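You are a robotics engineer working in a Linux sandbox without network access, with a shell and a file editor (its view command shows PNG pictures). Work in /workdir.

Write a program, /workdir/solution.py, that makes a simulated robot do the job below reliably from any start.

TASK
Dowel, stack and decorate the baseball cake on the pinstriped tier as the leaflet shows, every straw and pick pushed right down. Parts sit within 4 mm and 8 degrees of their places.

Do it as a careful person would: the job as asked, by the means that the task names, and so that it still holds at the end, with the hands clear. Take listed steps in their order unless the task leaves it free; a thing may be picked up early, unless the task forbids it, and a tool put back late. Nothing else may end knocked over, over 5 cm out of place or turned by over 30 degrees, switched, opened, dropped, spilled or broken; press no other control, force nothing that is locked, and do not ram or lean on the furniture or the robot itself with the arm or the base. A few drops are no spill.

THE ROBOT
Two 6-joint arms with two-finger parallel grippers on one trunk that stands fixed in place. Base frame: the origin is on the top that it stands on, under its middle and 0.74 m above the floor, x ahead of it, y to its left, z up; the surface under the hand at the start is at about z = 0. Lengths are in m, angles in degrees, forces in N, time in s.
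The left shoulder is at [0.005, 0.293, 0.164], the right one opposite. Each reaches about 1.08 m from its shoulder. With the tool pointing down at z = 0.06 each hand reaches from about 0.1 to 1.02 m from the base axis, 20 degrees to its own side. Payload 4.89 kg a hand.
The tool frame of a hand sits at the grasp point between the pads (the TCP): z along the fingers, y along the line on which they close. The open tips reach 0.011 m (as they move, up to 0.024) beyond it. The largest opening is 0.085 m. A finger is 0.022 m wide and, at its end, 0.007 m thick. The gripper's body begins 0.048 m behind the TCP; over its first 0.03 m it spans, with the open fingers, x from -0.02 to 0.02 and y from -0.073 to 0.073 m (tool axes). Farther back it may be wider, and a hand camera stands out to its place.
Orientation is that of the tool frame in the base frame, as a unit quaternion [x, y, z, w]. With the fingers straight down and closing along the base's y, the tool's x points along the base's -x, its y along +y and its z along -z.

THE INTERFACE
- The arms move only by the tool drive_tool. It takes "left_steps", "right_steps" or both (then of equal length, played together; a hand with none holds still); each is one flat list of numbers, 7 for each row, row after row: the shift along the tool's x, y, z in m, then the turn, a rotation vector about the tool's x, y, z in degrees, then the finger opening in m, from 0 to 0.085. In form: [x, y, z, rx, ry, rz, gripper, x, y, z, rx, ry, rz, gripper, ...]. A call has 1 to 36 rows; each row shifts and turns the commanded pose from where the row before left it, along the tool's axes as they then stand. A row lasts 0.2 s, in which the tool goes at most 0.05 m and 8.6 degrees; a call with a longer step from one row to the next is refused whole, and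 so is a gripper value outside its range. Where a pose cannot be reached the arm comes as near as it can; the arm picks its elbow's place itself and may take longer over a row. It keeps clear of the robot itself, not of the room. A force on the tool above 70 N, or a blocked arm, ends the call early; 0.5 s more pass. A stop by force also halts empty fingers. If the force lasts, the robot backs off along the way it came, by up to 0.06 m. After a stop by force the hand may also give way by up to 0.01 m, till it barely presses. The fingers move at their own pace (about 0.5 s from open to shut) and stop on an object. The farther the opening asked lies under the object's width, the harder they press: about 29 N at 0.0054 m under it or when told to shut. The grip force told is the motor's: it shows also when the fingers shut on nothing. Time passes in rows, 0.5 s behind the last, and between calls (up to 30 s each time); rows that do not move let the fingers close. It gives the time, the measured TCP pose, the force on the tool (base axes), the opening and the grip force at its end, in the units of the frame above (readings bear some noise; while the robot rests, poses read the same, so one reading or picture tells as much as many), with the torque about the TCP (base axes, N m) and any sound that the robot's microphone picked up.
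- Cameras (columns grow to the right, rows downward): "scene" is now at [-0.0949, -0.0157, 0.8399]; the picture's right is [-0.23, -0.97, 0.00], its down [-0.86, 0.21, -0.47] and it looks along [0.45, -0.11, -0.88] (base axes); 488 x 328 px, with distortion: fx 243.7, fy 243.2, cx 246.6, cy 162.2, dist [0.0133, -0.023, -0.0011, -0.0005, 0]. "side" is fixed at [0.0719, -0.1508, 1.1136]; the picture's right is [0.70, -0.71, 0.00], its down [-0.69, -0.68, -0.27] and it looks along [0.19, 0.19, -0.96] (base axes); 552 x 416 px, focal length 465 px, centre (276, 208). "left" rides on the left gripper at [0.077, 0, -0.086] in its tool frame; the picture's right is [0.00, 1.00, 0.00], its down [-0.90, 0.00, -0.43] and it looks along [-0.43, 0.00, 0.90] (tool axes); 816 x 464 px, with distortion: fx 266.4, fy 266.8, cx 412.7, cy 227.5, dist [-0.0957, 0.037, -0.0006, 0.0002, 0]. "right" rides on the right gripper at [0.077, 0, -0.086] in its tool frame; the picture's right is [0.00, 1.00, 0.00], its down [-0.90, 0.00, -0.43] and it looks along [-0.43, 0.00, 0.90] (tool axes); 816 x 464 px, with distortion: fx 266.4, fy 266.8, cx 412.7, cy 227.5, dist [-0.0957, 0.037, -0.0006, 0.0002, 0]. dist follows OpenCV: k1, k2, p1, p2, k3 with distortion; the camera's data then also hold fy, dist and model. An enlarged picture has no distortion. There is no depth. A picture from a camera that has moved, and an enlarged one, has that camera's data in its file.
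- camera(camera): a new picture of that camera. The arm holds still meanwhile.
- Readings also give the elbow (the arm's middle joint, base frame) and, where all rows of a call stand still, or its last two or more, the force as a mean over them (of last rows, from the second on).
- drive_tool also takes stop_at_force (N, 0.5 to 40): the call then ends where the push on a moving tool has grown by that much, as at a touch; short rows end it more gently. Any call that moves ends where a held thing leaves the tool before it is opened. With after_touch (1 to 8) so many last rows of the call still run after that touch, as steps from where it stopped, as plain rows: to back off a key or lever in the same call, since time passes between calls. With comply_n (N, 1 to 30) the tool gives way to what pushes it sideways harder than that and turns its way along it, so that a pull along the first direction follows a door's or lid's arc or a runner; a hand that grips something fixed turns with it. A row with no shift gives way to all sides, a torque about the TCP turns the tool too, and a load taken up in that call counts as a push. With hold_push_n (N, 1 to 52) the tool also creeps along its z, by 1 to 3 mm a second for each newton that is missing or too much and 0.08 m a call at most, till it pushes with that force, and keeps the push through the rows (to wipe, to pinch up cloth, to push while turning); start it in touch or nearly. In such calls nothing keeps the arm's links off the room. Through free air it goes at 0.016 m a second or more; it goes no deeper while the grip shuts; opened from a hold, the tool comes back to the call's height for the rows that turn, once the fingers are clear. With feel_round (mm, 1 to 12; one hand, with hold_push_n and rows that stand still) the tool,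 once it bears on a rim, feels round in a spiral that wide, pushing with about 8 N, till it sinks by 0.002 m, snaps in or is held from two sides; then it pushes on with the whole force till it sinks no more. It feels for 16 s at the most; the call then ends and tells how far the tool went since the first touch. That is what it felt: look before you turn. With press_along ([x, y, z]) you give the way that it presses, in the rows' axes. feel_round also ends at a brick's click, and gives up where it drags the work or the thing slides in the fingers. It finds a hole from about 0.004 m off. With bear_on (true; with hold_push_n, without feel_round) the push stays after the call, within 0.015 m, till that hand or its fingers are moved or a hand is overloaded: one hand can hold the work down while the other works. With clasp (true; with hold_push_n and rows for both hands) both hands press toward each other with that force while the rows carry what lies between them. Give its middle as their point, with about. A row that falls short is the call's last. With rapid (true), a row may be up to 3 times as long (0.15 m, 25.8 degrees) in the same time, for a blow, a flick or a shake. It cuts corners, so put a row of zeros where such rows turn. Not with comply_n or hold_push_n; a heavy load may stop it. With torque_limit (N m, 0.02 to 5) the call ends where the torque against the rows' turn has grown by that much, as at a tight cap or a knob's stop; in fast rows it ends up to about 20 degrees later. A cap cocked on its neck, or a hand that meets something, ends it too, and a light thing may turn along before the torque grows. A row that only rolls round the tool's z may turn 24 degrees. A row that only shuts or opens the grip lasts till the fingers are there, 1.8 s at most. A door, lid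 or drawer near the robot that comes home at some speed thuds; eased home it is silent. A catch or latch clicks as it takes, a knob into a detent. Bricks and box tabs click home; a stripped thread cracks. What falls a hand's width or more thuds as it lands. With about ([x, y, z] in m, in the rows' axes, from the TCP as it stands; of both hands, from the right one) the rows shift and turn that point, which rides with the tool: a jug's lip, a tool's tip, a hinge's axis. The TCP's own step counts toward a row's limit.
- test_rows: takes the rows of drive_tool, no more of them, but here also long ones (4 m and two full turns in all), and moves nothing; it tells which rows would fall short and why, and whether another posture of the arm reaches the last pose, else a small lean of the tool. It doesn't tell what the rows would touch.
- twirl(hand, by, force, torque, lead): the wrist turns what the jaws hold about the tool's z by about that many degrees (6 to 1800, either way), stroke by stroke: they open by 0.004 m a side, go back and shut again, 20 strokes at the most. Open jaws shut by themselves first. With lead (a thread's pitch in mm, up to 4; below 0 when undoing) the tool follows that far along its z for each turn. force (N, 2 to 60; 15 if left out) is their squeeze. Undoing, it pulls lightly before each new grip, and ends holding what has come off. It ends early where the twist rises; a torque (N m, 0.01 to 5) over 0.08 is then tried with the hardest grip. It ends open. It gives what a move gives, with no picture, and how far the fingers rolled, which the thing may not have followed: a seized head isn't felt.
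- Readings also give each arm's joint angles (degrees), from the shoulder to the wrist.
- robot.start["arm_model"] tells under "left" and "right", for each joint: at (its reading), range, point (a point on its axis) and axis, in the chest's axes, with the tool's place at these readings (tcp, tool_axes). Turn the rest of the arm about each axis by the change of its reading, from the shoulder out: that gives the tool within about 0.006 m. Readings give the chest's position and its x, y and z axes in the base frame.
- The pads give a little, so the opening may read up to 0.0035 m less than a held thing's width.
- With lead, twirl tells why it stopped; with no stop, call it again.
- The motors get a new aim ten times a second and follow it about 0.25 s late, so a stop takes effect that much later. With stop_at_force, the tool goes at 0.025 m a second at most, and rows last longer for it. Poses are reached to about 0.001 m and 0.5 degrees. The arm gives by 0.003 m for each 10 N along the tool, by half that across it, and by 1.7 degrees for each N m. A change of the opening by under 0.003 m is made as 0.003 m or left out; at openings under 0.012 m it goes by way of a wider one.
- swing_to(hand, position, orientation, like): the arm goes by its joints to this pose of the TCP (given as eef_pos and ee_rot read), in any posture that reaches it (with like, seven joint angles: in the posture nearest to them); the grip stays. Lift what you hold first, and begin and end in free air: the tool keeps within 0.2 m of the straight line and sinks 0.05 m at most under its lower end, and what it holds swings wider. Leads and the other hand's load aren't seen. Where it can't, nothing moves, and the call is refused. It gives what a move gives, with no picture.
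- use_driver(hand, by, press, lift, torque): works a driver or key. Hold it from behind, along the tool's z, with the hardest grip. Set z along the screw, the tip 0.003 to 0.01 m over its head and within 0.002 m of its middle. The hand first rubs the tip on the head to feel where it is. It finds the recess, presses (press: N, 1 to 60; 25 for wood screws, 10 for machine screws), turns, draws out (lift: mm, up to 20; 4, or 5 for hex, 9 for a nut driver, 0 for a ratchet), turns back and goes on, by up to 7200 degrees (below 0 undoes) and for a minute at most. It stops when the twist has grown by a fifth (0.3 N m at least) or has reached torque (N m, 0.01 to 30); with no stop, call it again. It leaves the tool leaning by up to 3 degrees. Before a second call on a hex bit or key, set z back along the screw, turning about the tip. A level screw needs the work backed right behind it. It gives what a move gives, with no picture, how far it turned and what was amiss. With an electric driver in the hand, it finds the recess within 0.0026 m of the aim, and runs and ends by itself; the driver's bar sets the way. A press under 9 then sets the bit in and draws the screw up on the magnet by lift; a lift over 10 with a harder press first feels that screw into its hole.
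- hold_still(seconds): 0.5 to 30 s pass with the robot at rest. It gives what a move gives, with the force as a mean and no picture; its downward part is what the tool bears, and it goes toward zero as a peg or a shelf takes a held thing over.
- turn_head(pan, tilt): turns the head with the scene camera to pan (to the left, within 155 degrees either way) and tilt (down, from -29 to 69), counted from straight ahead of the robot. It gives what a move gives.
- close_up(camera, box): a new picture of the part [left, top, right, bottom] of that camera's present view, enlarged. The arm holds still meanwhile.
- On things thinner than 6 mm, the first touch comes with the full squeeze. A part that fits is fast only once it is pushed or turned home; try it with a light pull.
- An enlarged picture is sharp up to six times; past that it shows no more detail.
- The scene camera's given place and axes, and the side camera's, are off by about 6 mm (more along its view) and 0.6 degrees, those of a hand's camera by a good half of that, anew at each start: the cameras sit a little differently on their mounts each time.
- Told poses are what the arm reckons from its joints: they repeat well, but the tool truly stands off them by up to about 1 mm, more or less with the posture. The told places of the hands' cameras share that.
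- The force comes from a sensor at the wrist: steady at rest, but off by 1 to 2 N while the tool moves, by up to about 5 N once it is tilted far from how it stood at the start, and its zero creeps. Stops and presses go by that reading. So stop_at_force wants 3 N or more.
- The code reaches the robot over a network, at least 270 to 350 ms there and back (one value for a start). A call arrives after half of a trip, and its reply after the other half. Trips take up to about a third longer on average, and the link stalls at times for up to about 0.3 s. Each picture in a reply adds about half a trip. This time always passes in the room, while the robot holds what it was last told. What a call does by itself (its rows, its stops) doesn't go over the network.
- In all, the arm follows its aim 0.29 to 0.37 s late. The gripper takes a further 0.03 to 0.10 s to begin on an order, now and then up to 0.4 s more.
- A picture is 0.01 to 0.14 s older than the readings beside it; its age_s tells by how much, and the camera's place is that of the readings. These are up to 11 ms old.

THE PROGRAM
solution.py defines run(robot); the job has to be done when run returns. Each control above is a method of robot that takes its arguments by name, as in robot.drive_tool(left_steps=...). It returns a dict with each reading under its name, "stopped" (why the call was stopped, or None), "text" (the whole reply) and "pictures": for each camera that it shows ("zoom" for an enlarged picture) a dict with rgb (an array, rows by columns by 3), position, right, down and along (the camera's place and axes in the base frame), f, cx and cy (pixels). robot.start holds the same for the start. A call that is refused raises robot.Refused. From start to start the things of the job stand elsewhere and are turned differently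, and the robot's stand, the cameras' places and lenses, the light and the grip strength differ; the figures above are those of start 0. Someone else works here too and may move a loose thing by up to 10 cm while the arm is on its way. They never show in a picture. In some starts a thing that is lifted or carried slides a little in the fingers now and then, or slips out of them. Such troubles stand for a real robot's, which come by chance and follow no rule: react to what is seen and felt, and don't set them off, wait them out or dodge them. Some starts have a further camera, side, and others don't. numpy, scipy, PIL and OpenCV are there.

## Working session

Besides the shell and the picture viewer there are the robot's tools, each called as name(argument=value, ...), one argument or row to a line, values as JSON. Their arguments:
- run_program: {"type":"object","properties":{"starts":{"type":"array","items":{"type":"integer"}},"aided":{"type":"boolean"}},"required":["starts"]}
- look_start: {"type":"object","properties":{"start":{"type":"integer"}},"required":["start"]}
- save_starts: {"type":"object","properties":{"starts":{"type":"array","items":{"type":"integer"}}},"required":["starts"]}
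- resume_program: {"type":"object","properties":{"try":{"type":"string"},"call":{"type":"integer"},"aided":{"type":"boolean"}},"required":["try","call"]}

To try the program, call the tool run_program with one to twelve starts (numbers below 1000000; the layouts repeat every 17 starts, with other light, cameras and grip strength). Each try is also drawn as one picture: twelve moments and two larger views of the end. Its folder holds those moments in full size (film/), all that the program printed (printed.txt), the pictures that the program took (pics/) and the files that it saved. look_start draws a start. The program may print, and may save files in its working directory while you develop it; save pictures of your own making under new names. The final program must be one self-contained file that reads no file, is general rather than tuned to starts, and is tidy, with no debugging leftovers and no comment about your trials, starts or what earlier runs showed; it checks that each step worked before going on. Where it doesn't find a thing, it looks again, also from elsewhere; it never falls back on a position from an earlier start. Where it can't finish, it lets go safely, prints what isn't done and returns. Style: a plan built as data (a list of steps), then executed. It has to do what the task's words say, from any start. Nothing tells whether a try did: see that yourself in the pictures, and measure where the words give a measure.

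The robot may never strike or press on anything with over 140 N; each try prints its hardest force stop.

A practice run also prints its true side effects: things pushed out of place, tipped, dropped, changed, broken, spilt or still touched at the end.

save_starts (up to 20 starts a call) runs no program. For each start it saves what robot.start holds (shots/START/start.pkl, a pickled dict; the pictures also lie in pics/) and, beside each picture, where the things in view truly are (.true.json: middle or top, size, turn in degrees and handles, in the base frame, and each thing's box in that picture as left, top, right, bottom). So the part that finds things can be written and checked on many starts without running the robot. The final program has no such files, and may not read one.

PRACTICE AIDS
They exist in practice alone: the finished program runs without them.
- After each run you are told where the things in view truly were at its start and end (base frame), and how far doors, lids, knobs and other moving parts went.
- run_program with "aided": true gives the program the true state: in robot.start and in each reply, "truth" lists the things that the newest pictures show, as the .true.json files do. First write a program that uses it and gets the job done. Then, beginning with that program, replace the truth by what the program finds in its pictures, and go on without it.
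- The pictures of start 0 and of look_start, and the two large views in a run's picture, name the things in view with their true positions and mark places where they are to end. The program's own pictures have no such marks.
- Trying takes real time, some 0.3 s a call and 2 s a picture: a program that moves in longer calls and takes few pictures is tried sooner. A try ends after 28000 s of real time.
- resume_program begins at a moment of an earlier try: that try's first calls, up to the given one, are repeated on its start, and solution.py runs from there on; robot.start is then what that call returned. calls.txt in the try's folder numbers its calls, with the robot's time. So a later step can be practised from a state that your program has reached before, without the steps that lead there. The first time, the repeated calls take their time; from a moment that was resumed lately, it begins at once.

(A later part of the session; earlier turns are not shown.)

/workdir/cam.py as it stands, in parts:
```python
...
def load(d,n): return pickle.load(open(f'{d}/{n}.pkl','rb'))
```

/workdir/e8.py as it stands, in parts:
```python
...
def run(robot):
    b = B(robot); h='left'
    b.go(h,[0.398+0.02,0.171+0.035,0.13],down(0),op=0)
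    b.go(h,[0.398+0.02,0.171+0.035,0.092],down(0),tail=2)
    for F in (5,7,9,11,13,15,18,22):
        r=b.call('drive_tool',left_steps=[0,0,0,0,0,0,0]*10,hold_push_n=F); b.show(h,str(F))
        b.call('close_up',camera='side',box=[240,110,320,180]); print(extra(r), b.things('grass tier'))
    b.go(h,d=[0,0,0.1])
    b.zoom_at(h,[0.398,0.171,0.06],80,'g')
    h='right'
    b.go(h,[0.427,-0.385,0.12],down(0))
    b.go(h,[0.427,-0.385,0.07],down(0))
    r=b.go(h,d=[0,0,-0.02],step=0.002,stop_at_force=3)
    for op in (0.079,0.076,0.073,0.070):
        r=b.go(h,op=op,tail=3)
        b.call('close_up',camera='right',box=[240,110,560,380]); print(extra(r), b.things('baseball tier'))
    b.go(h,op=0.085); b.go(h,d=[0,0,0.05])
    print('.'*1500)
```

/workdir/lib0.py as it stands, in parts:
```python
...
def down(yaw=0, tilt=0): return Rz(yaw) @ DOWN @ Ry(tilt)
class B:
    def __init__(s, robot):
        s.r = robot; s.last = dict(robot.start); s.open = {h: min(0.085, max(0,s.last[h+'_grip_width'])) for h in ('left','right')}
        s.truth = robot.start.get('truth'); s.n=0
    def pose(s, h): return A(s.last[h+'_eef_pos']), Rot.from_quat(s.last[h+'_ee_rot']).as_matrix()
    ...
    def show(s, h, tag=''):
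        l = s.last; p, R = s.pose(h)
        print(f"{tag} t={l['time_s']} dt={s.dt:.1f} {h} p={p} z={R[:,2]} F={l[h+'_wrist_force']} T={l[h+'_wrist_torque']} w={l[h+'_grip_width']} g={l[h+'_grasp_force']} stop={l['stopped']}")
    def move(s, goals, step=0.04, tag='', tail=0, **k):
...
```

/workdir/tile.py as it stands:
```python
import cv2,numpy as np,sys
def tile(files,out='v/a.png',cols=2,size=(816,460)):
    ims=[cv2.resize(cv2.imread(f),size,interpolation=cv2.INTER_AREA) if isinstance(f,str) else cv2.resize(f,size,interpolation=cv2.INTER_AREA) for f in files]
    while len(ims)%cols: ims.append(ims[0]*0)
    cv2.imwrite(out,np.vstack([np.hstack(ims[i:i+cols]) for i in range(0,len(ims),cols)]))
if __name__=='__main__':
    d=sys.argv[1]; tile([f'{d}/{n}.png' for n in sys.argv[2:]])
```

View /workdir/v/a.png

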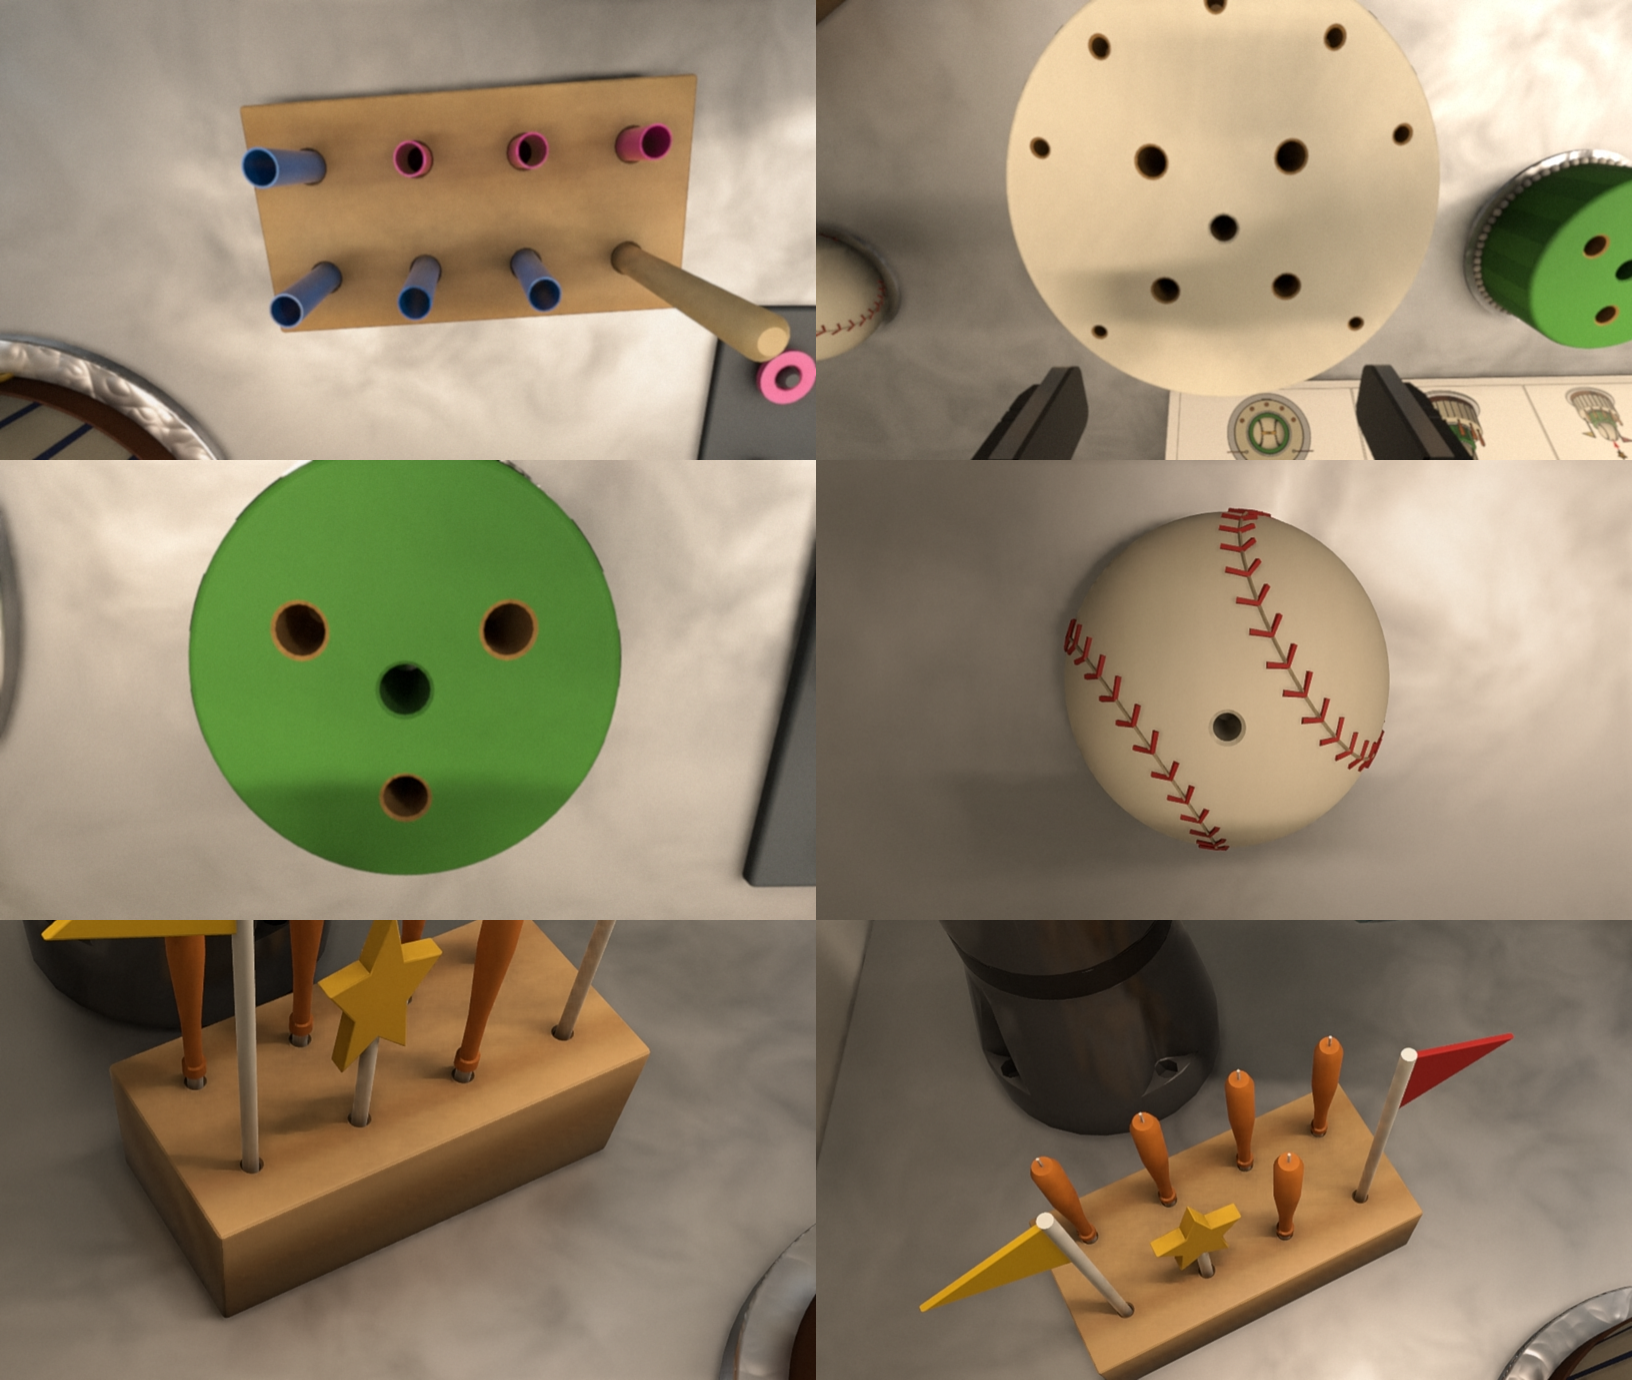

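```bash
cd /workdir; python3 tile.py runs/012_start1 g_side g_front25; cp v/a.png v/b.png; python3 tile.py runs/006_start0 pre grip hover in
```

```text
(no output)
```

View /workdir/v/b.png

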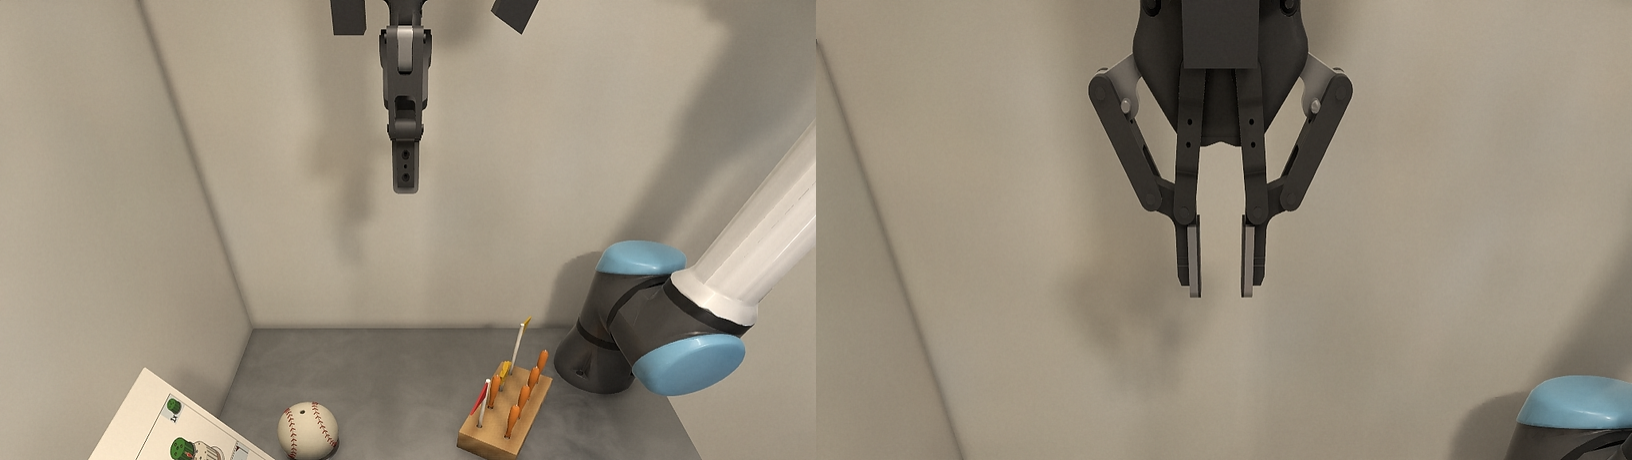

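View /workdir/v/a.png

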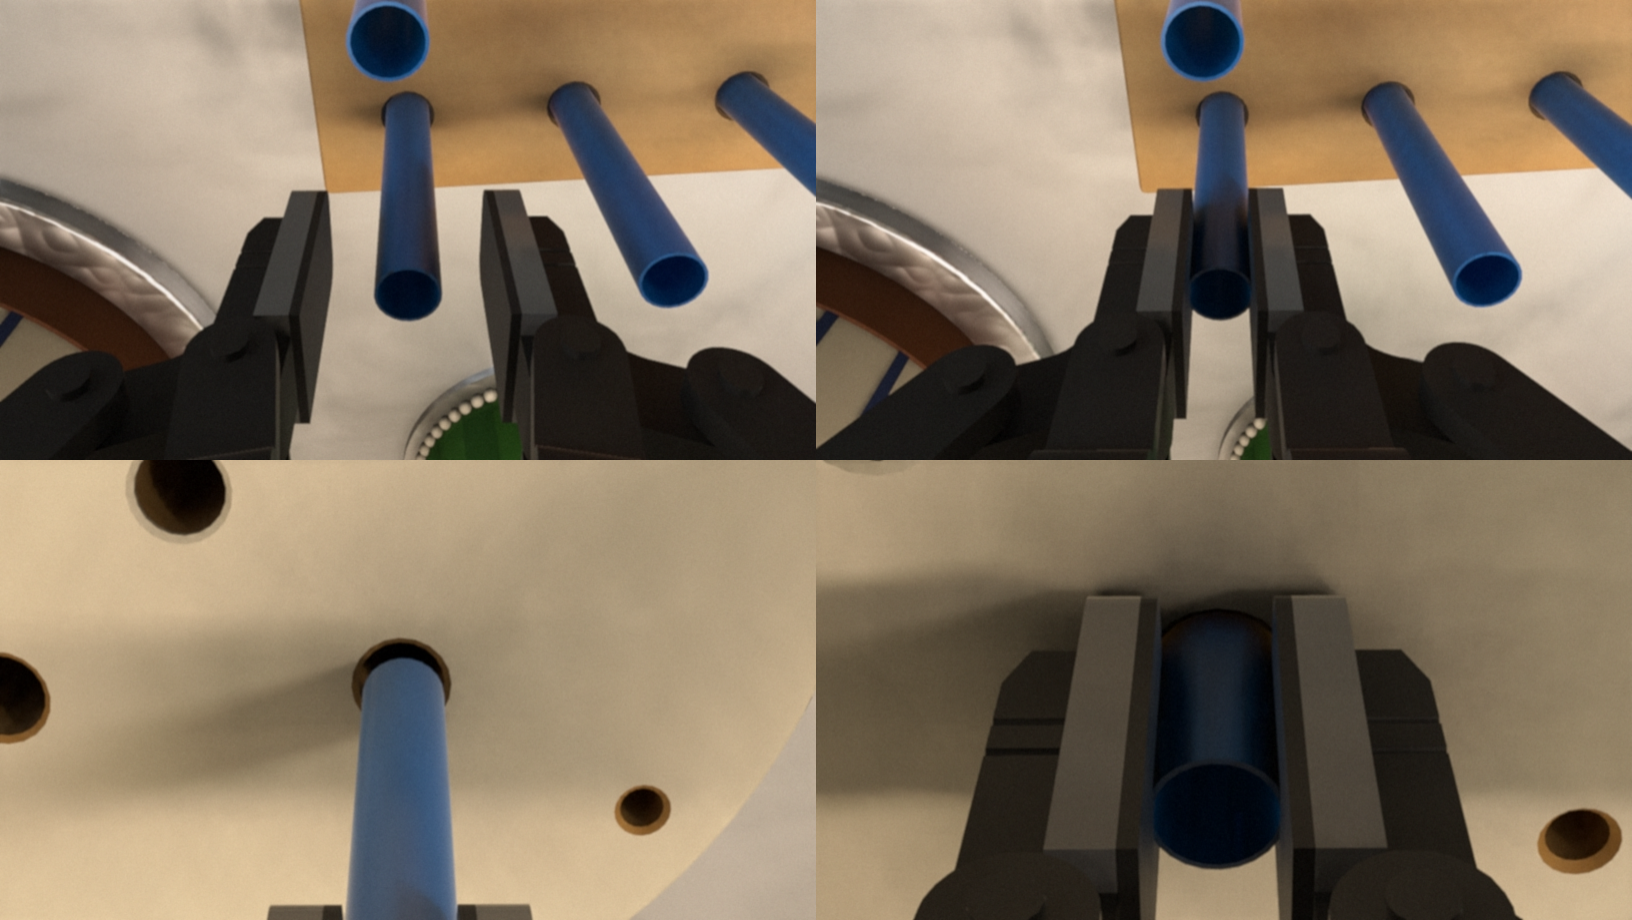

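```bash
mkdir -p /workdir/src; cd /workdir; cat > src/p1_arm.py <<'E'
import itertools
from dataclasses import dataclass, field

import cv2
import numpy as np
from scipy.optimize import least_squares, minimize
from scipy.spatial.transform import Rotation

UP = np.array([0.0, 0.0, 1.0])


class Trouble(Exception):
    """A step did not work out."""


# ---------------------------------------------------------------- geometry

def wrap(degrees, period=360.0):
    return (degrees + period / 2) % period - period / 2


def heading(vector):
    return float(np.degrees(np.arctan2(vector[1], vector[0])))


def toward(degrees):
    return np.array([np.cos(np.radians(degrees)), np.sin(np.radians(degrees)), 0.0])


def unit(vector):
    return vector / np.linalg.norm(vector, axis=-1, keepdims=True)


def at_height(point, z):
    return np.array([point[0], point[1], z])


def apart(a, b):
    """Distance as seen from above."""
    return float(np.hypot(a[0] - b[0], a[1] - b[1]))


def turn(axis, degrees):
    return Rotation.from_euler(axis, degrees, degrees=True).as_matrix()


def fingers_down(yaw, tilt=0.0):
    """Tool axes with the camera on the side `yaw`; `tilt` raises the camera over the fingers."""
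    return turn('z', yaw) @ np.diag([1.0, -1.0, -1.0]) @ turn('y', tilt)


# ---------------------------------------------------------------- the arms

CAMERA = np.array([0.077, 0.0, -0.086])
HOUSING, UPPER_ARM, FOREARM, GRIPPER, LOAD = range(5)


def finger_reach(opening):
    """How far the finger tips stand beyond the TCP."""
    return 0.024 - 0.013 * (opening / 0.085) ** 3


def gripper_balls(opening):
    """Balls (x, y, z, radius) that cover the gripper, in the tool frame."""
    tip, half = finger_reach(opening), opening / 2
    balls = [(0, 0, -0.065, 0.02), (-0.042, 0, -0.122, 0.02), (0.055, 0, -0.12, 0.022)]
    for side in (1, -1):
        balls += [(0, side * (half + 0.004), tip - 0.009, 0.011),
                  (0, side * (half + 0.005), tip - 0.026, 0.012),
                  (0, side * (half + 0.014), tip - 0.045, 0.018),
                  (0, side * (half / 2 + 0.035), -0.048, 0.019),
                  (0, side * 0.055, -0.073, 0.02), (0, side * 0.027, -0.068, 0.021),
                  (0.02, side * 0.02, -0.103, 0.02), (-0.02, side * 0.02, -0.103, 0.02),
                  (-0.046, side * 0.008, -0.096, 0.016), (0.083, side * 0.009, -0.103, 0.022)]
    return np.array(balls)


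class Arm:
    """Kinematics of one six-joint arm; the left one is the mirror image of the right."""

    SHOULDER = np.array([0.06, -0.42, 0.164])
    UPPER, FORE, SIDE, WRIST, TOOL = 0.425, 0.392, 0.134, 0.1, 0.242
    LOW = np.array([-165.0, -90.0, 10.0, -60.0, 15.0, -171.0])
    HIGH = np.array([165.0, 105.0, 159.0, 265.0, 165.0, 171.0])

    def __init__(self, name):
        self.name = name
        self.mirror = np.array([1.0, 1.0 if name == 'right' else -1.0, 1.0])

    @staticmethod
    def _plane(q1):
        zero = np.zeros_like(q1)
        return (np.stack([np.cos(q1), np.sin(q1), zero], -1),
                np.stack([-np.sin(q1), np.cos(q1), zero], -1))

    @staticmethod
    def _lean(out, angle):
        return np.sin(angle)[:, None] * out + np.cos(angle)[:, None] * UP

    def solve(self, positions, axes):
        """Joint angles for tool poses; NaN where a pose is out of reach."""
        positions = np.atleast_2d(positions) * self.mirror
        axes = np.broadcast_to(axes, (len(positions), 3, 3))
        x, z = axes[:, :, 0] * self.mirror, axes[:, :, 2] * self.mirror
        wrist = positions - self.TOOL * z - self.SHOULDER
        radius = np.hypot(wrist[:, 0], wrist[:, 1])
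        with np.errstate(invalid='ignore', divide='ignore'):
            q1 = np.arctan2(wrist[:, 1], wrist[:, 0]) - np.arcsin(self.SIDE / radius)
            out, side = self._plane(q1)
            q5 = np.arccos((z * side).sum(1))
            pitch = np.arctan2(-(z * out).sum(1), -z[:, 2])
            offset = self._lean(out, pitch + np.pi / 2)
            joint = wrist - self.WRIST * offset
            u, v = (joint * out).sum(1), joint[:, 2]
            q3 = np.arccos((u * u + v * v - self.UPPER ** 2 - self.FORE ** 2)
                           / (2 * self.UPPER * self.FORE))
            q2 = np.arctan2(u, v) - np.arctan2(self.FORE * np.sin(q3),
                                               self.UPPER + self.FORE * np.cos(q3))
            q6 = np.arctan2((x * np.cross(offset, z)).sum(1), -(x * offset).sum(1))
            q = np.degrees(np.stack([q1, q2, q3, q2 + q3 - pitch, q5, q6], 1))
            q[~(((q >= self.LOW) & (q <= self.HIGH)).all(1) & (radius > 0.185))] = np.nan
        return q

    def _chain(self, joints):
        """The links as (from, to, radius, group), and the tool pose, for the right arm."""
        q1, q2, q3, q4, q5, q6 = np.radians(np.atleast_2d(joints)).T
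        out, side = self._plane(q1)
        elbow = self.SHOULDER + self.UPPER * self._lean(out, q2)
        joint = elbow + self.FORE * self._lean(out, q2 + q3)
        offset = self._lean(out, q2 + q3 - q4 + np.pi / 2)
        wrist = joint + self.SIDE * side + self.WRIST * offset
        z = (np.sin(q5)[:, None] * self._lean(out, q2 + q3 - q4 + np.pi)
             + np.cos(q5)[:, None] * side)
        x = np.sin(q6)[:, None] * np.cross(offset, z) - np.cos(q6)[:, None] * offset
        links = [(self.SHOULDER + 0.04 * side, self.SHOULDER + 0.158 * side, 0.06, 4, HOUSING),
                 (self.SHOULDER + 0.138 * side, elbow + 0.138 * side, 0.054, 10, UPPER_ARM),
                 (elbow + 0.015 * side, elbow + 0.15 * side, 0.06, 4, UPPER_ARM),
                 (elbow + 0.007 * side, joint + 0.007 * side, 0.044, 10, FOREARM),
                 (joint - 0.015 * side, joint + self.SIDE * side, 0.043, 4, FOREARM),
                 (wrist - 0.11 * offset, wrist + 0.01 * offset, 0.043, 4, FOREARM),
                 (wrist - 0.02 * z, wrist + 0.122 * z, 0.043, 5, GRIPPER)]
        return links, wrist + self.TOOL * z, x, z

    def poses(self, joints):
        _, tcp, x, z = self._chain(joints)
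        x, z = x * self.mirror, z * self.mirror
        return tcp * self.mirror, np.stack([x, np.cross(z, x), z], -1)

    def body(self, joints, opening, load=None):
        """Balls that cover the arm and its load: centres for each posture, radii, groups."""
        links = self._chain(joints)[0]
        tcp, axes = self.poses(joints)
        centres, radii, groups = [], [], []
        for start, end, radius, count, group in links:
            share = np.linspace(0, 1, count)[:, None]
            centres.append((start[:, None] * (1 - share) + end[:, None] * share) * self.mirror)
            radii += [radius] * count
            groups += [group] * count
        for balls, group in ((gripper_balls(opening), GRIPPER), (load, LOAD)):
            if balls is not None:
                centres.append(tcp[:, None] + balls[:, :3] @ axes.transpose(0, 2, 1))
                radii += list(balls[:, 3])
                groups += [group] * len(balls)
        return np.concatenate(centres, 1), np.array(radii), np.array(groups)

    def column(self):
        """The fixed column under the shoulder, as a post."""
        x, y, z = self.SHOULDER * self.mirror
        return post((x, y), 0.066, z + 0.07)


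# ---------------------------------------------------------------- the room

def post(centre, radius, top, foot=0.0, rounding=0.0):
    """An upright cylinder with rounded edges."""
    return (centre[0], centre[1], radius, foot, top, rounding)


def gap_to_posts(points, posts):
    if not len(posts):
        return np.full(points.shape[:-1], np.inf)
    x, y, radius, foot, top, rounding = np.array(posts, np.float32).T
    points = points.astype(np.float32)[..., None]
    across = np.hypot(points[..., 0, :] - x, points[..., 1, :] - y) - radius + rounding
    along = np.maximum(points[..., 2, :] - top, foot - points[..., 2, :]) + rounding
    gap = (np.hypot(np.maximum(across, 0), np.maximum(along, 0))
           + np.minimum(np.maximum(across, along), 0) - rounding)
    return gap.min(-1)


def gap_between(centres, radii, others, other_radii):
    """For each ball of each posture, the gap to the nearest of the other balls."""
    squares = ((centres ** 2).sum(-1)[..., None] + (others ** 2).sum(-1)[..., None, :]
               - 2 * centres @ np.swapaxes(others, -1, -2))
    return (np.sqrt(np.maximum(squares, 0)) - other_radii).min(-1) - radii


MAST = [post((0.0, 0.0), 0.055, 0.1), post((-0.02, 0.0), 0.03, 0.75),
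        post((-0.1, 0.0), 0.12, 1.0, foot=0.72)]


@dataclass
class Room:
    """The fixed surroundings, as limits beyond which the bench is not known to be free."""
    right_wall: float = -9.0
    back_wall: float = 0.7
    leaflet_foot: float = 9.0
    leaflet_end: float = -9.0
    neighbour: float = 9.0

    def gap(self, points):
        x, y, z = np.moveaxis(points, -1, 0)
        leaflet = np.maximum.reduce([0.89 * (self.leaflet_foot + 0.5 * z - x), z - 0.27,
                                     self.leaflet_end - y])
        tray = np.maximum.reduce([self.neighbour - y, z - 0.085, 0.2 - x])
        kit = np.maximum.reduce([self.neighbour + 0.15 - y, z - 0.2, 0.22 - x])
        return np.minimum.reduce([z, y - self.right_wall, self.back_wall - x, leaflet, tray, kit])


@dataclass
class Space:
    """Everything that one arm has to keep clear of."""
    arm: Arm
    room: Room
    posts: list
    other: tuple = None

    def gaps(self, joints, opening, load=None):
        """The smallest gap of each group of links in each posture; some count for less."""
        joints = np.atleast_2d(joints)
        gaps = np.full((len(joints), LOAD + 1), -1.0)
        valid = np.flatnonzero(np.isfinite(joints).all(1))
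        for chunk in np.array_split(valid, len(valid) // 300 + 1):
            if len(chunk):
                gaps[chunk] = self._gaps(*self.arm.body(joints[chunk], opening, load))
        return gaps

    def _gaps(self, centres, radii, groups):
        gap = np.minimum(self.room.gap(centres), gap_to_posts(centres, self.posts + MAST)) - radii
        gap[:, groups == HOUSING] *= 0.6
        if self.other is not None:
            gap = np.minimum(gap, 0.5 * gap_between(centres, radii, *self.other))
        hand, trunk = groups >= GRIPPER, groups <= UPPER_ARM
        own = np.minimum(
            gap_between(centres[:, hand], radii[hand], centres[:, trunk], radii[trunk]),
            gap_to_posts(centres[:, hand], [self.arm.column()]) - radii[hand])
        gap[:, hand] = np.minimum(gap[:, hand], 0.7 * own)
        return np.stack([gap[:, groups == g].min(1, initial=1.0) for g in range(LOAD + 1)], 1)

    def route(self, start, goal, opening, load=None):
        """A short list of postures from start to goal, with free straight joint moves between."""
        ends = self.gaps([start, goal], opening, load).min(0)
        wanted = np.minimum(ends - 0.002, [0.015, 0.02, 0.025, 0.025, 0.02])
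        best, best_slack = None, -np.inf
        for path in self._paths(start, goal):
            dense = np.concatenate([np.linspace(a, b, int(abs(b - a)[:5].max() / 1.5
                                                          + abs(b - a)[5] / 8) + 2)
                                    for a, b in zip(path, path[1:])])
            gaps = self.gaps(dense, opening, load).min(0)
            slack = (gaps - wanted).min()
            if slack >= 0:
                return path
            if slack > best_slack and (gaps >= np.minimum(wanted, 0.003)).all():
                best, best_slack = path, slack
        if best is None:
            raise Trouble(f'no free way for the {self.arm.name} arm')
        return best

    def _paths(self, start, goal):
        yield [start, goal]
        raised = [[start] + self._above(start), [goal] + self._above(goal)]
        paths = [[start, a, b, goal] for a in raised[0] for b in raised[1]]
        for a, b in itertools.product(raised[0][1:], raised[1][1:]):
            paths += [[start, a, np.r_[b[0], a[1:]], b, goal], [start, a, np.r_[a[0], b[1:]], b, goal]]
        paths = [[q for i, q in enumerate(p) if i == 0 or q is not p[i - 1]] for p in paths[1:]]
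        yield from sorted(paths, key=lambda p: sum(abs(b - a)[:3].max() + 5 for a, b in zip(p, p[1:])))

    def _above(self, joints):
        """Postures with the tool higher up than in this one, also drawn in or pushed out."""
        (tcp,), (axes,) = self.arm.poses(joints)
        out = unit(at_height(tcp - self.arm.SHOULDER * self.arm.mirror, 0))
        places = [tcp + rise * UP + shift * out for rise, shift in
                  ((0.06, 0), (0.14, 0), (0.25, 0), (0.1, -0.08), (0.2, -0.2), (0.15, 0.12))]
        return [q for q in self.arm.solve(places, axes) if np.isfinite(q).all()]
E
cat > t_kin.py <<'E'
import pickle,numpy as np
exec(open('src/p1_arm.py').read())
np.set_printoptions(precision=3,suppress=True,linewidth=160)
for s in range(17):
    st=pickle.load(open(f'shots/{s}/start.pkl','rb')); o=[]
    for h in ('left','right'):
        a=Arm(h); q=np.delete(st[h+'_joint angles'],2); p=np.array(st[h+'_eef_pos']); R=Rotation.from_quat(st[h+'_ee_rot']).as_matrix()
        P,RR=a.poses(q); q2=a.solve(p,R)[0]
        q3=a.solve([0.47,p[1],0.40],fingers_down(180,25))[0]
        o.append('%s dp %.4f dR %.3f dq %.2f y %.2f q1 %.0f->%.0f'%(h,np.linalg.norm(P[0]-p),abs(RR[0]-R).max(),abs(q2-q).max(),p[1],q[0],q3[0]))
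    print(s,*o)
E
python3 t_kin.py
```

```text
0 left dp 0.0003 dR 0.000 dq 0.03 y 0.06 q1 24->23 right dp 0.0006 dR 0.002 dq 0.07 y -0.29 q1 -1->-1
1 left dp 0.0005 dR 0.002 dq 0.07 y 0.30 q1 -2->-2 right dp 0.0001 dR 0.002 dq 0.09 y -0.17 q1 13->12
2 left dp 0.0003 dR 0.002 dq 0.09 y -0.00 q1 38->28 right dp 0.0006 dR 0.001 dq 0.10 y -0.41 q1 -24->-15
3 left dp 0.0004 dR 0.002 dq 0.08 y 0.15 q1 16->15 right dp 0.0001 dR 0.000 dq 0.03 y -0.21 q1 9->8
4 left dp 0.0007 dR 0.002 dq 0.07 y -0.09 q1 35->34 right dp 0.0006 dR 0.000 dq 0.09 y -0.50 q1 -31->-24
5 left dp 0.0008 dR 0.002 dq 0.08 y 0.15 q1 13->14 right dp 0.0006 dR 0.002 dq 0.11 y -0.29 q1 -1->-1
6 left dp 0.0003 dR 0.001 dq 0.07 y 0.16 q1 14->13 right dp 0.0004 dR 0.000 dq 0.06 y -0.28 q1 1->1
7 left dp 0.0005 dR 0.001 dq 0.08 y -0.05 q1 41->31 right dp 0.0005 dR 0.001 dq 0.08 y -0.49 q1 -31->-22
8 left dp 0.0005 dR 0.002 dq 0.08 y -0.04 q1 32->31 right dp 0.0005 dR 0.002 dq 0.09 y -0.49 q1 -35->-23
9 left dp 0.0007 dR 0.002 dq 0.08 y 0.06 q1 23->22 right dp 0.0006 dR 0.002 dq 0.08 y -0.45 q1 -26->-19
10 left dp 0.0003 dR 0.002 dq 0.11 y -0.04 q1 36->31 right dp 0.0008 dR 0.001 dq 0.09 y -0.44 q1 -30->-17
11 left dp 0.0003 dR 0.002 dq 0.12 y 0.07 q1 23->22 right dp 0.0006 dR 0.000 dq 0.07 y -0.35 q1 -9->-7
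12 left dp 0.0007 dR 0.000 dq 0.09 y -0.02 q1 39->29 right dp 0.0001 dR 0.002 dq 0.06 y -0.30 q1 -6->-2
13 left dp 0.0009 dR 0.002 dq 0.06 y 0.12 q1 22->18 right dp 0.0006 dR 0.002 dq 0.04 y -0.35 q1 -10->-8
14 left dp 0.0006 dR 0.002 dq 0.10 y -0.01 q1 29->28 right dp 0.0004 dR 0.002 dq 0.06 y -0.36 q1 -12->-9
15 left dp 0.0006 dR 0.001 dq 0.08 y 0.00 q1 37->27 right dp 0.0004 dR 0.001 dq 0.04 y -0.48 q1 -26->-22
16 left dp 0.0004 dR 0.000 dq 0.06 y 0.21 q1 8->8 right dp 0.0003 dR 0.000 dq 0.05 y -0.22 q1 8->7
```

```bash
cd /workdir; cat > src/p2_kit.py <<'E'


# ---------------------------------------------------------------- the kit

BASE_TOP, GRASS_TOP, BALL_TOP, RACK_TOP = 0.107, 0.062, 0.078, 0.05
BALL_RADIUS, GRASS_RADIUS = 0.046, 0.058


def ring(radius, angles):
    return [radius * toward(angle) for angle in angles]


# Holes in a tier's own frame, whose x points to the front of the cake.
STRAW_HOLES = ring(0.0431, (135, -135, 45, -45))
CANDLE_HOLES = ring(0.086, (0, 32, -32, 64, -64))
PENNANT_HOLES = ring(0.085, (-126, 126))
GRASS_HOLES = ring(0.031, (180, 60, -60))
SLOTS = [np.array([along, across, 0.0]) for across in (0.023, -0.023)
         for along in (-0.069, -0.023, 0.023, 0.069)]


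@dataclass
class Stick:
    """A kind of upright part; heights count from its lower end."""
    length: float
    width: float        # between the pads
    stem: float         # radius of the lower end
    racked: float       # height of the lower end in the rack
    sink: float         # how deep it goes into its hole
    grip: float         # height of the TCP on it
    flat: int = 0       # 0: round; else the angle after which it looks the same again


STICKS = {
    'long straw': Stick(0.0945, 0.012, 0.006, 0.02, 0.095, 0.0985),
    'short straw': Stick(0.058, 0.012, 0.006, 0.02, 0.058, 0.062),
    'rod': Stick(0.187, 0.012, 0.006, 0.005, 0.102, 0.18),
    'candle': Stick(0.086, 0.013, 0.003, 0.02, 0.03, 0.082),
    'red pennant': Stick(0.137, 0.006, 0.003, 0.003, 0.03, 0.133, 360),
    'yellow pennant': Stick(0.137, 0.006, 0.003, 0.003, 0.03, 0.133, 360),
    'star': Stick(0.082, 0.008, 0.003, 0.02, 0.03, 0.076, 180),
}

# Rounded upright cylinders (x, y, radius, foot, top, rounding) that cover each thing.
FLAG = [(0.012, 0, 0.008, 0.11, 0.137, 0), (0.028, 0, 0.008, 0.118, 0.137, 0),
        (0.046, 0, 0.009, 0.125, 0.137, 0)]
SHAPES = {
    'base': [(0, 0, 0.101, 0, BASE_TOP, 0), (0, 0, 0.123, 0, 0.01, 0)],
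    'grass': [(0, 0, GRASS_RADIUS, 0, GRASS_TOP, 0), (0, 0, 0.067, 0, 0.008, 0)],
    'ball': [(0, 0, 0.047, -0.015, 0.079, 0.047)],
    'rack': [(slot[0], slot[1], 0.032, 0, RACK_TOP, 0) for slot in SLOTS],
    **{kind: [(0, 0, stick.width / 2, 0, stick.length, 0)] for kind, stick in STICKS.items()},
}
SHAPES['red pennant'] += FLAG
SHAPES['yellow pennant'] += FLAG
SHAPES['star'] += [(side * 0.013, 0, 0.008, 0.043, 0.072, 0) for side in (1, -1)]


@dataclass(eq=False)
class Thing:
    kind: str
    foot: np.ndarray
    yaw: float = 0.0
    placed: bool = False

    def point(self, local, z=0.0):
        return self.foot + turn('z', self.yaw) @ np.asarray(local, float) + z * UP

    def posts(self):
        return [post(self.point((x, y, 0)), radius, self.foot[2] + top, self.foot[2] + foot, rounding)
                for x, y, radius, foot, top, rounding in SHAPES[self.kind]]

    def as_load(self, position, axes):
        """Balls that cover the thing, in the frame of a tool that holds it at this pose."""
        balls = []
        for x, y, radius, foot, top, _ in self.posts():
            half = min(radius, (top - foot) / 2)
            for z in np.linspace(foot + half, top - half, int((top - foot) / max(radius, 0.012)) + 1):
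                balls.append((*(axes.T @ (np.array([x, y, z]) - position)), radius))
        return np.array(balls)
E
cat > src/p3_motion.py <<'E'


# ---------------------------------------------------------------- moving

def eased(effort):
    """Where the rows end along a path, given the rows that it needs up to each of its points."""
    count = int(np.ceil(effort[-1])) + 2
    rise = np.arange(1, count + 1)
    speed = np.minimum(np.minimum(rise, rise[::-1]), 3)
    return np.interp(np.cumsum(speed) / speed.sum() * effort[-1], effort,
                     np.linspace(0, 1, len(effort)))


def rotation_between(a, b):
    """The turn from axes a to axes b, as a rotation vector in a's axes (degrees)."""
    return Rotation.from_matrix(np.swapaxes(a, -1, -2) @ b).as_rotvec(degrees=True)


class Hand:
    """One arm with its gripper and camera."""

    def __init__(self, rig, name):
        self.rig, self.name, self.arm = rig, name, Arm(name)
        self.opening = float(np.clip(self.width, 0, 0.085))
        self.load = None
        self.mount = np.zeros(6)
        self.calibrated = False

    def _read(self, key):
        return np.array(self.rig.state[f'{self.name}_{key}'], float)

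    position = property(lambda self: self._read('eef_pos'))
    axes = property(lambda self: Rotation.from_quat(self._read('ee_rot')).as_matrix())
    joints = property(lambda self: np.delete(self._read('joint angles'), 2))
    force = property(lambda self: self._read('wrist_force'))
    width = property(lambda self: float(self._read('grip_width')))
    squeeze = property(lambda self: float(self._read('grasp_force')))
    partner = property(lambda self: next(h for h in self.rig.hands if h is not self))

    def obstacle(self, joints=None):
        """The arm as balls, for the other arm to avoid."""
        centres, radii, _ = self.arm.body(self.joints if joints is None else joints,
                                          self.opening, self.load)
        return centres.reshape(-1, 3), np.tile(radii, len(centres))

    def space(self, ignore=(), partner=True):
        posts = [p for thing in self.rig.things if thing not in ignore for p in thing.posts()]
        return Space(self.arm, self.rig.room, posts + [self.partner.arm.column()],
                     self.partner.obstacle() if partner else None)

    def straight(self, position, axes=None, step=0.03, start=None):
        """Rows (position, axes, opening) along a straight line."""
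        origin, first = start[:2] if start else (self.position, self.axes)
        twist = np.zeros(3) if axes is None else rotation_between(first, axes)
        effort = max(np.linalg.norm(position - origin) / step, np.linalg.norm(twist) / 6, 1e-6)
        return [(origin + share * (position - origin),
                 first @ Rotation.from_rotvec(share * twist, degrees=True).as_matrix(), self.opening)
                for share in eased(np.array([0, effort]))]

    def along(self, path, pace=1.0):
        """Rows that follow a list of postures."""
        rows = []
        for a, b in zip(path, path[1:]):
            dense = np.linspace(a, b, 120)
            positions, axes = self.arm.poses(dense)
            steps = np.maximum.reduce([
                np.linalg.norm(np.diff(positions, axis=0), axis=1) / 0.045,
                np.linalg.norm(rotation_between(axes[:-1], axes[1:]), axis=1) / 8,
                np.full(119, abs(b - a).max() / 119 / 9 + 1e-9)])
            shares = eased(np.r_[0, np.cumsum(steps)] / pace)
            rows += [(*pose, self.opening) for pose in zip(*self.arm.poses(a + np.outer(shares, b - a)))]
        return rows

    def follow(self, rows, settle=2, **options):
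        """Drives through the rows; gives why it stopped early, or None."""
        return self.rig.drive({self: rows + rows[-1:] * settle}, **options)

    def line(self, position, axes=None, step=0.03, **options):
        return self.follow(self.straight(position, axes, step), **options)

    def travel(self, joints, ignore=(), pace=1.0):
        """Goes to a posture by a free way."""
        for _ in range(3):
            path = self.space(ignore).route(self.joints, joints, self.opening, self.load)
            stopped = self.follow(self.along(path, pace))
            if stopped:
                raise Trouble(stopped)
            if np.linalg.norm(self.arm.poses(joints)[0][0] - self.position) < 0.004:
                return
        raise Trouble(f'the {self.name} arm falls short of its goal')

    def grip(self, opening):
        self.opening = float(opening)
        return self.follow([(self.position, self.axes, self.opening)], settle=1)

    def rest_postures(self):
        grid = itertools.product(range(-60, 101, 16), (-50, -35, -20, -5, 10), (30, 55, 80, 105, 125))
        joints = np.array([(q1, q2, q3, q2 + q3, 90, np.clip(self.joints[5], -90, 90))
                           for q1, q2, q3 in grid], float)
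        positions = self.arm.poses(joints)[0]
        reach = np.linalg.norm((positions * self.arm.mirror - Arm.SHOULDER)[:, :2], axis=1)
        ahead = Arm.UPPER * np.sin(np.radians(joints[:, 1])) + Arm.FORE * np.sin(np.radians(joints[:, 3]))
        return joints[(positions[:, 2] > 0.38) & (reach > 0.2) & (ahead > 0.04)]

    def make_way(self, postures):
        """Moves clear of these postures of the other arm, if it is in their way."""
        needed = self.partner.obstacle(postures)

        def room_left(joints):
            centres, radii, _ = self.arm.body(joints, self.opening)
            return np.array([gap_between(c, radii, *needed).min() for c in centres])

        now = room_left(self.joints)[0]
        if now > 0.06:
            return
        space, rests = self.space(), self.rest_postures()
        floor = np.minimum(space.gaps(self.joints, self.opening)[0], 0.015) - 0.001
        rests = rests[(space.gaps(rests, self.opening) >= floor).all(1)]
        room = room_left(rests)
        merit = np.minimum(room, 0.06) * 10 + np.minimum(room, 0.15) - abs(rests - self.joints).max(1) * 5e-4
        for index in np.argsort(-merit)[:12]:
            if room[index] < now + 0.005:
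                continue
            try:
                space.route(self.joints, rests[index], self.opening)
            except Trouble:
                continue
            return self.travel(rests[index])


class Rig:
    """The robot, its newest readings, and what it knows of the bench."""

    def __init__(self, robot):
        self.robot, self.state = robot, dict(robot.start)
        self.room, self.things = Room(), []
        self.left, self.right = self.hands = Hand(self, 'left'), Hand(self, 'right')

    def call(self, control, **arguments):
        try:
            reply = getattr(self.robot, control)(**arguments)
        except self.robot.Refused as refusal:
            raise Trouble(f'{control} refused: {refusal}') from refusal
        self.state.update(reply)
        return reply

    def drive(self, moves, **options):
        """Plays rows of poses for one hand or both; gives why it stopped early, or None."""
        count, steps = max(map(len, moves.values())), {}
        for hand, rows in moves.items():
            position, axes, steps[hand] = hand.position, hand.axes, []
            for goal, goal_axes, opening in rows + rows[-1:] * (count - len(rows)):
                steps[hand].append([*(axes.T @ (goal - position)),
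                                    *rotation_between(axes, goal_axes), opening])
                position, axes = goal, goal_axes
        for first in range(0, count, 36):
            chunk = {f'{hand.name}_steps': np.round(rows[first:first + 36], 6).ravel().tolist()
                     for hand, rows in steps.items()}
            stopped = self.call('drive_tool', **chunk, **options)['stopped']
            if stopped:
                return stopped
        return None

    def all(self, kind, placed=None):
        return [t for t in self.things if t.kind == kind and placed in (None, t.placed)]

    def the(self, kind):
        found = self.all(kind)
        if not found:
            raise Trouble(f'the {kind} has not been found')
        return found[0]


# ---------------------------------------------------------------- choosing how to stand

ROUND_YAWS = np.arange(0.0, 360.0, 10.0)
TILTS = (0, -8, 8, -16, 16, -24, 24)


@dataclass
class Visit:
    """An upright stroke of the tool, with what the camera has to see from its top."""
    spot: np.ndarray            # TCP at the lower end
    rise: float
    opening: float
    sights: list                # points that must be in view from the top
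    ignore: list = field(default_factory=list)

    def postures(self, arm, axes):
        """Joint angles by orientation and level."""
        levels = self.spot + np.outer(np.linspace(0, self.rise, 3), UP)
        joints = arm.solve(np.tile(levels, (len(axes), 1)), np.repeat(axes, 3, axis=0))
        return joints.reshape(len(axes), 3, 6)

    def costs(self, hand, axes, partner=True):
        """For each orientation: 0 with room to spare, rising as it gets tight; inf if blocked."""
        space = hand.space(self.ignore, partner)
        joints = self.postures(hand.arm, axes)
        gap = space.gaps(joints.reshape(-1, 6), self.opening).reshape(len(axes), 3, -1).min(1)
        cost = (np.maximum(0.015 - gap, 0) / 0.005) ** 2
        cost = cost.sum(1) + np.maximum(30 - joints[:, :, 2].min(1), 0) / 10
        cost += np.maximum(abs(joints[:, :, 5]).max(1) - 155, 0) / 10
        cost[(gap[:, 1:].min(1) < 0.002) | (gap[:, HOUSING] < -0.002)] = np.inf
        for index in np.flatnonzero(np.isfinite(cost)):
            camera = self.spot + self.rise * UP + axes[index] @ CAMERA
            if not in_sight(space, joints[index, -1], camera, self.sights):
                cost[index] += 8
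        return np.where(np.isfinite(cost), cost, np.inf)


def in_sight(space, joints, camera, targets):
    """Whether neither a thing nor an arm stands between the camera and the targets."""
    if not len(targets):
        return True
    rays = np.concatenate([np.linspace(camera, target, 24)[2:-2] for target in targets])
    centres, radii, groups = space.arm.body(joints, 0.0)
    arms = [(centres[0, groups <= UPPER_ARM], radii[groups <= UPPER_ARM])]
    arms += [space.other] if space.other is not None else []
    return (gap_to_posts(rays, space.posts).min() > 0.004
            and all(gap_between(rays, 0.0, *balls).min() > 0.005 for balls in arms))


@dataclass
class Stance:
    """How one hand takes a thing and how it sets it down."""
    hand: Hand
    cost: float
    tilt: float
    pick_yaw: float
    place_yaw: float

    pick_axes = property(lambda self: fingers_down(self.pick_yaw, self.tilt))
    place_axes = property(lambda self: fingers_down(self.place_yaw, self.tilt))


def best_stance(hand, pick, place, yaws, turns, tilts, partner):
    """The cheapest stance; `turns` lists the allowed turns between the two, None for any."""
    best = None
    for tilt in tilts:
        if best and best.cost <= abs(tilt) / 12:
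            break
        pick_axes = np.array([fingers_down(yaw, tilt) for yaw in yaws])
        pick_cost = pick.costs(hand, pick_axes, partner)
        if not np.isfinite(pick_cost).any():
            continue
        place_yaws = ROUND_YAWS if turns is None else np.add.outer(turns, yaws).ravel()
        place_axes = np.array([fingers_down(yaw, tilt) for yaw in place_yaws])
        cost = pick_cost[:, None] + place.costs(hand, place_axes, partner) + abs(tilt) / 12
        if turns is not None:
            cost[np.tile(np.eye(len(yaws)) == 0, len(turns))] = np.inf
        rolls = [np.nan_to_num(visit.postures(hand.arm, axes)[:, 0, 5])
                 for visit, axes in ((pick, pick_axes), (place, place_axes))]
        cost += (abs(rolls[0] - hand.joints[5])[:, None] + abs(rolls[0][:, None] - rolls[1])) / 400
        i, j = np.unravel_index(np.argmin(cost), cost.shape)
        if np.isfinite(cost[i, j]) and (best is None or cost[i, j] < best.cost):
            best = Stance(hand, cost[i, j], tilt, yaws[i], place_yaws[j])
    return best


def choose_stance(hands, pick, place, yaws=ROUND_YAWS, turns=None, tilts=TILTS):
    """Chooses the hand and its stance, and has the other arm make way for it."""
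    options = []
    for hand in hands:
        stance = best_stance(hand, pick, place, yaws, turns, tilts, partner=False)
        if stance:
            away = apart(pick.spot, Arm.SHOULDER * hand.arm.mirror)
            options.append((stance.cost + 3 * away, stance))
    found = []
    for _, stance in sorted(options, key=lambda option: option[0]):
        hand = stance.hand
        ends = [visit.postures(hand.arm, axes[None])[0]
                for visit, axes in ((pick, stance.pick_axes), (place, stance.place_axes))]
        hand.partner.make_way(np.concatenate([*ends, np.linspace(ends[0][-1], ends[1][-1], 8),
                                              np.linspace(hand.joints, ends[0][-1], 6)]))
        stance = best_stance(hand, pick, place, yaws, turns, tilts, partner=True)
        if stance:
            return stance
    raise Trouble('no arm can get there')
E
cat > sim.py <<'E'
"""kinematic stand-in for the robot, and a world built from the truth files"""
import pickle,json,glob,numpy as np
from scipy.spatial.transform import Rotation as _R
np.set_printoptions(precision=3,suppress=True,linewidth=170)
class Fake:
    class Refused(Exception): pass
    def __init__(s,start,Arm):
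        s.start=start; s.st={k:v for k,v in start.items() if k!='pictures'}; s.arms={h:Arm(h) for h in('left','right')}; s.rows=0; s.calls=0
    def drive_tool(s,**k):
        s.calls+=1; n=0
        for h in('left','right'):
            if h+'_steps' not in k: continue
            r=np.array(k[h+'_steps']).reshape(-1,7); assert len(r)<=36; n=len(r)
            p=np.array(s.st[h+'_eef_pos']); R=_R.from_quat(s.st[h+'_ee_rot']).as_matrix()
            for x in r:
                assert np.linalg.norm(x[:3])<=0.05 and np.linalg.norm(x[3:6])<=8.6,x
                p=p+R@x[:3]; R=R@_R.from_rotvec(x[3:6],degrees=True).as_matrix()
            a=s.arms[h]; lo,hi=a.LOW,a.HIGH; a.LOW=lo-4; a.HIGH=hi+4; q=a.solve(p,R)[0]; a.LOW,a.HIGH=lo,hi
            if not np.isfinite(q).all(): print('   !! unreachable',h,p); q=np.delete(s.st[h+'_joint angles'],2)
            s.st[h+'_eef_pos']=p; s.st[h+'_ee_rot']=_R.from_matrix(R).as_quat(); s.st[h+'_joint angles']=np.insert(q,2,0); s.st[h+'_grip_width']=r[-1,6]
        s.rows+=n; s.st['stopped']=None
        return dict(s.st)
def truth(s):
    th={}
    for f in glob.glob(f'/workdir/shots/{s}/pics/*.true.json'):
        for t in json.load(open(f))['things']: th[(t['name'],tuple(t['centre']))]=t
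    return list(th.values())
E
python3 - <<'E'
import sys; sys.path.insert(0,'/workdir')
from sim import *
for s in range(17):
    th=truth(s); from collections import Counter
    print(s,dict(Counter(t['name'][:9] for t in th)))
print([t for t in truth(4) if t['name'] in('pennant','star topper','bat candle')])
E
```

```text
0 {'pinstripe': 1, 'grass tie': 1, 'baseball ': 1, 'long dowe': 4, 'short dow': 3, 'centre ro': 1, 'bat candl': 5}
1 {'pinstripe': 1, 'grass tie': 1, 'baseball ': 1, 'long dowe': 4, 'short dow': 3, 'centre ro': 1, 'bat candl': 5}
2 {'pinstripe': 1, 'grass tie': 1, 'baseball ': 1, 'long dowe': 4, 'short dow': 3, 'centre ro': 1, 'bat candl': 5}
3 {'pinstripe': 1, 'grass tie': 1, 'baseball ': 1, 'long dowe': 4, 'short dow': 3, 'centre ro': 1, 'bat candl': 5}
4 {'pinstripe': 1, 'grass tie': 1, 'baseball ': 1, 'long dowe': 4, 'short dow': 3, 'centre ro': 1, 'bat candl': 1, 'pennant': 2, 'star topp': 1, 'cake leaf': 1}
5 {'pinstripe': 1, 'grass tie': 1, 'baseball ': 1, 'long dowe': 4, 'short dow': 3, 'centre ro': 1, 'bat candl': 5}
6 {'pinstripe': 1, 'grass tie': 1, 'baseball ': 1, 'long dowe': 4, 'short dow': 3, 'centre ro': 1, 'bat candl': 5}
7 {'pinstripe': 1, 'grass tie': 1, 'baseball ': 1, 'long dowe': 4, 'short dow': 3, 'centre ro': 1, 'bat candl': 5}
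8 {'pinstripe': 1, 'grass tie': 1, 'baseball ': 1, 'long dowe': 4, 'short dow': 3, 'centre ro': 1, 'bat candl': 5}
9 {'pinstripe': 1, 'grass tie': 1, 'baseball ': 1, 'long dowe': 4, 'short dow': 3, 'centre ro': 1, 'bat candl': 5}
10 {'pinstripe': 1, 'grass tie': 1, 'baseball ': 1, 'long dowe': 4, 'short dow': 3, 'centre ro': 1, 'bat candl': 5}
11 {'pinstripe': 1, 'grass tie': 1, 'baseball ': 1, 'long dowe': 4, 'short dow': 3, 'centre ro': 1, 'bat candl': 5}
12 {'pinstripe': 1, 'grass tie': 1, 'baseball ': 1, 'long dowe': 4, 'short dow': 3, 'centre ro': 1, 'bat candl': 5}
13 {'pinstripe': 1, 'grass tie': 1, 'baseball ': 1, 'long dowe': 4, 'short dow': 3, 'centre ro': 1, 'bat candl': 5}
14 {'pinstripe': 1, 'grass tie': 1, 'baseball ': 1, 'long dowe': 4, 'short dow': 3, 'centre ro': 1, 'bat candl': 5}
15 {'pinstripe': 1, 'grass tie': 1, 'baseball ': 1, 'long dowe': 4, 'short dow': 3, 'centre ro': 1, 'bat candl': 5}
16 {'pinstripe': 1, 'grass tie': 1, 'baseball ': 1, 'long dowe': 4, 'short dow': 3, 'centre ro': 1, 'bat candl': 5}
[{'name': 'bat candle', 'centre': [0.231, -0.702, 0.063], 'size': [0.013, 0.013, 0.086], 'yaw': 86.0, 'tilt': 0, 'foot_top_z': [0.02, 0.106]}, {'name': 'pennant', 'centre': [0.237, -0.628, 0.072], 'size': [0.059, 0.006, 0.135], 'yaw': 86.0, 'tilt': 2, 'foot_top_z': [0.003, 0.14]}, {'name': 'pennant', 'centre': [0.222, -0.822, 0.072], 'size': [0.059, 0.006, 0.135], 'yaw': -94.0, 'tilt': 2, 'foot_top_z': [0.003, 0.14]}, {'name': 'star topper', 'centre': [0.227, -0.748, 0.061], 'size': [0.042, 0.008, 0.082], 'yaw': -94.0, 'tilt': 0, 'foot_top_z': [0.02, 0.102]}]
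```

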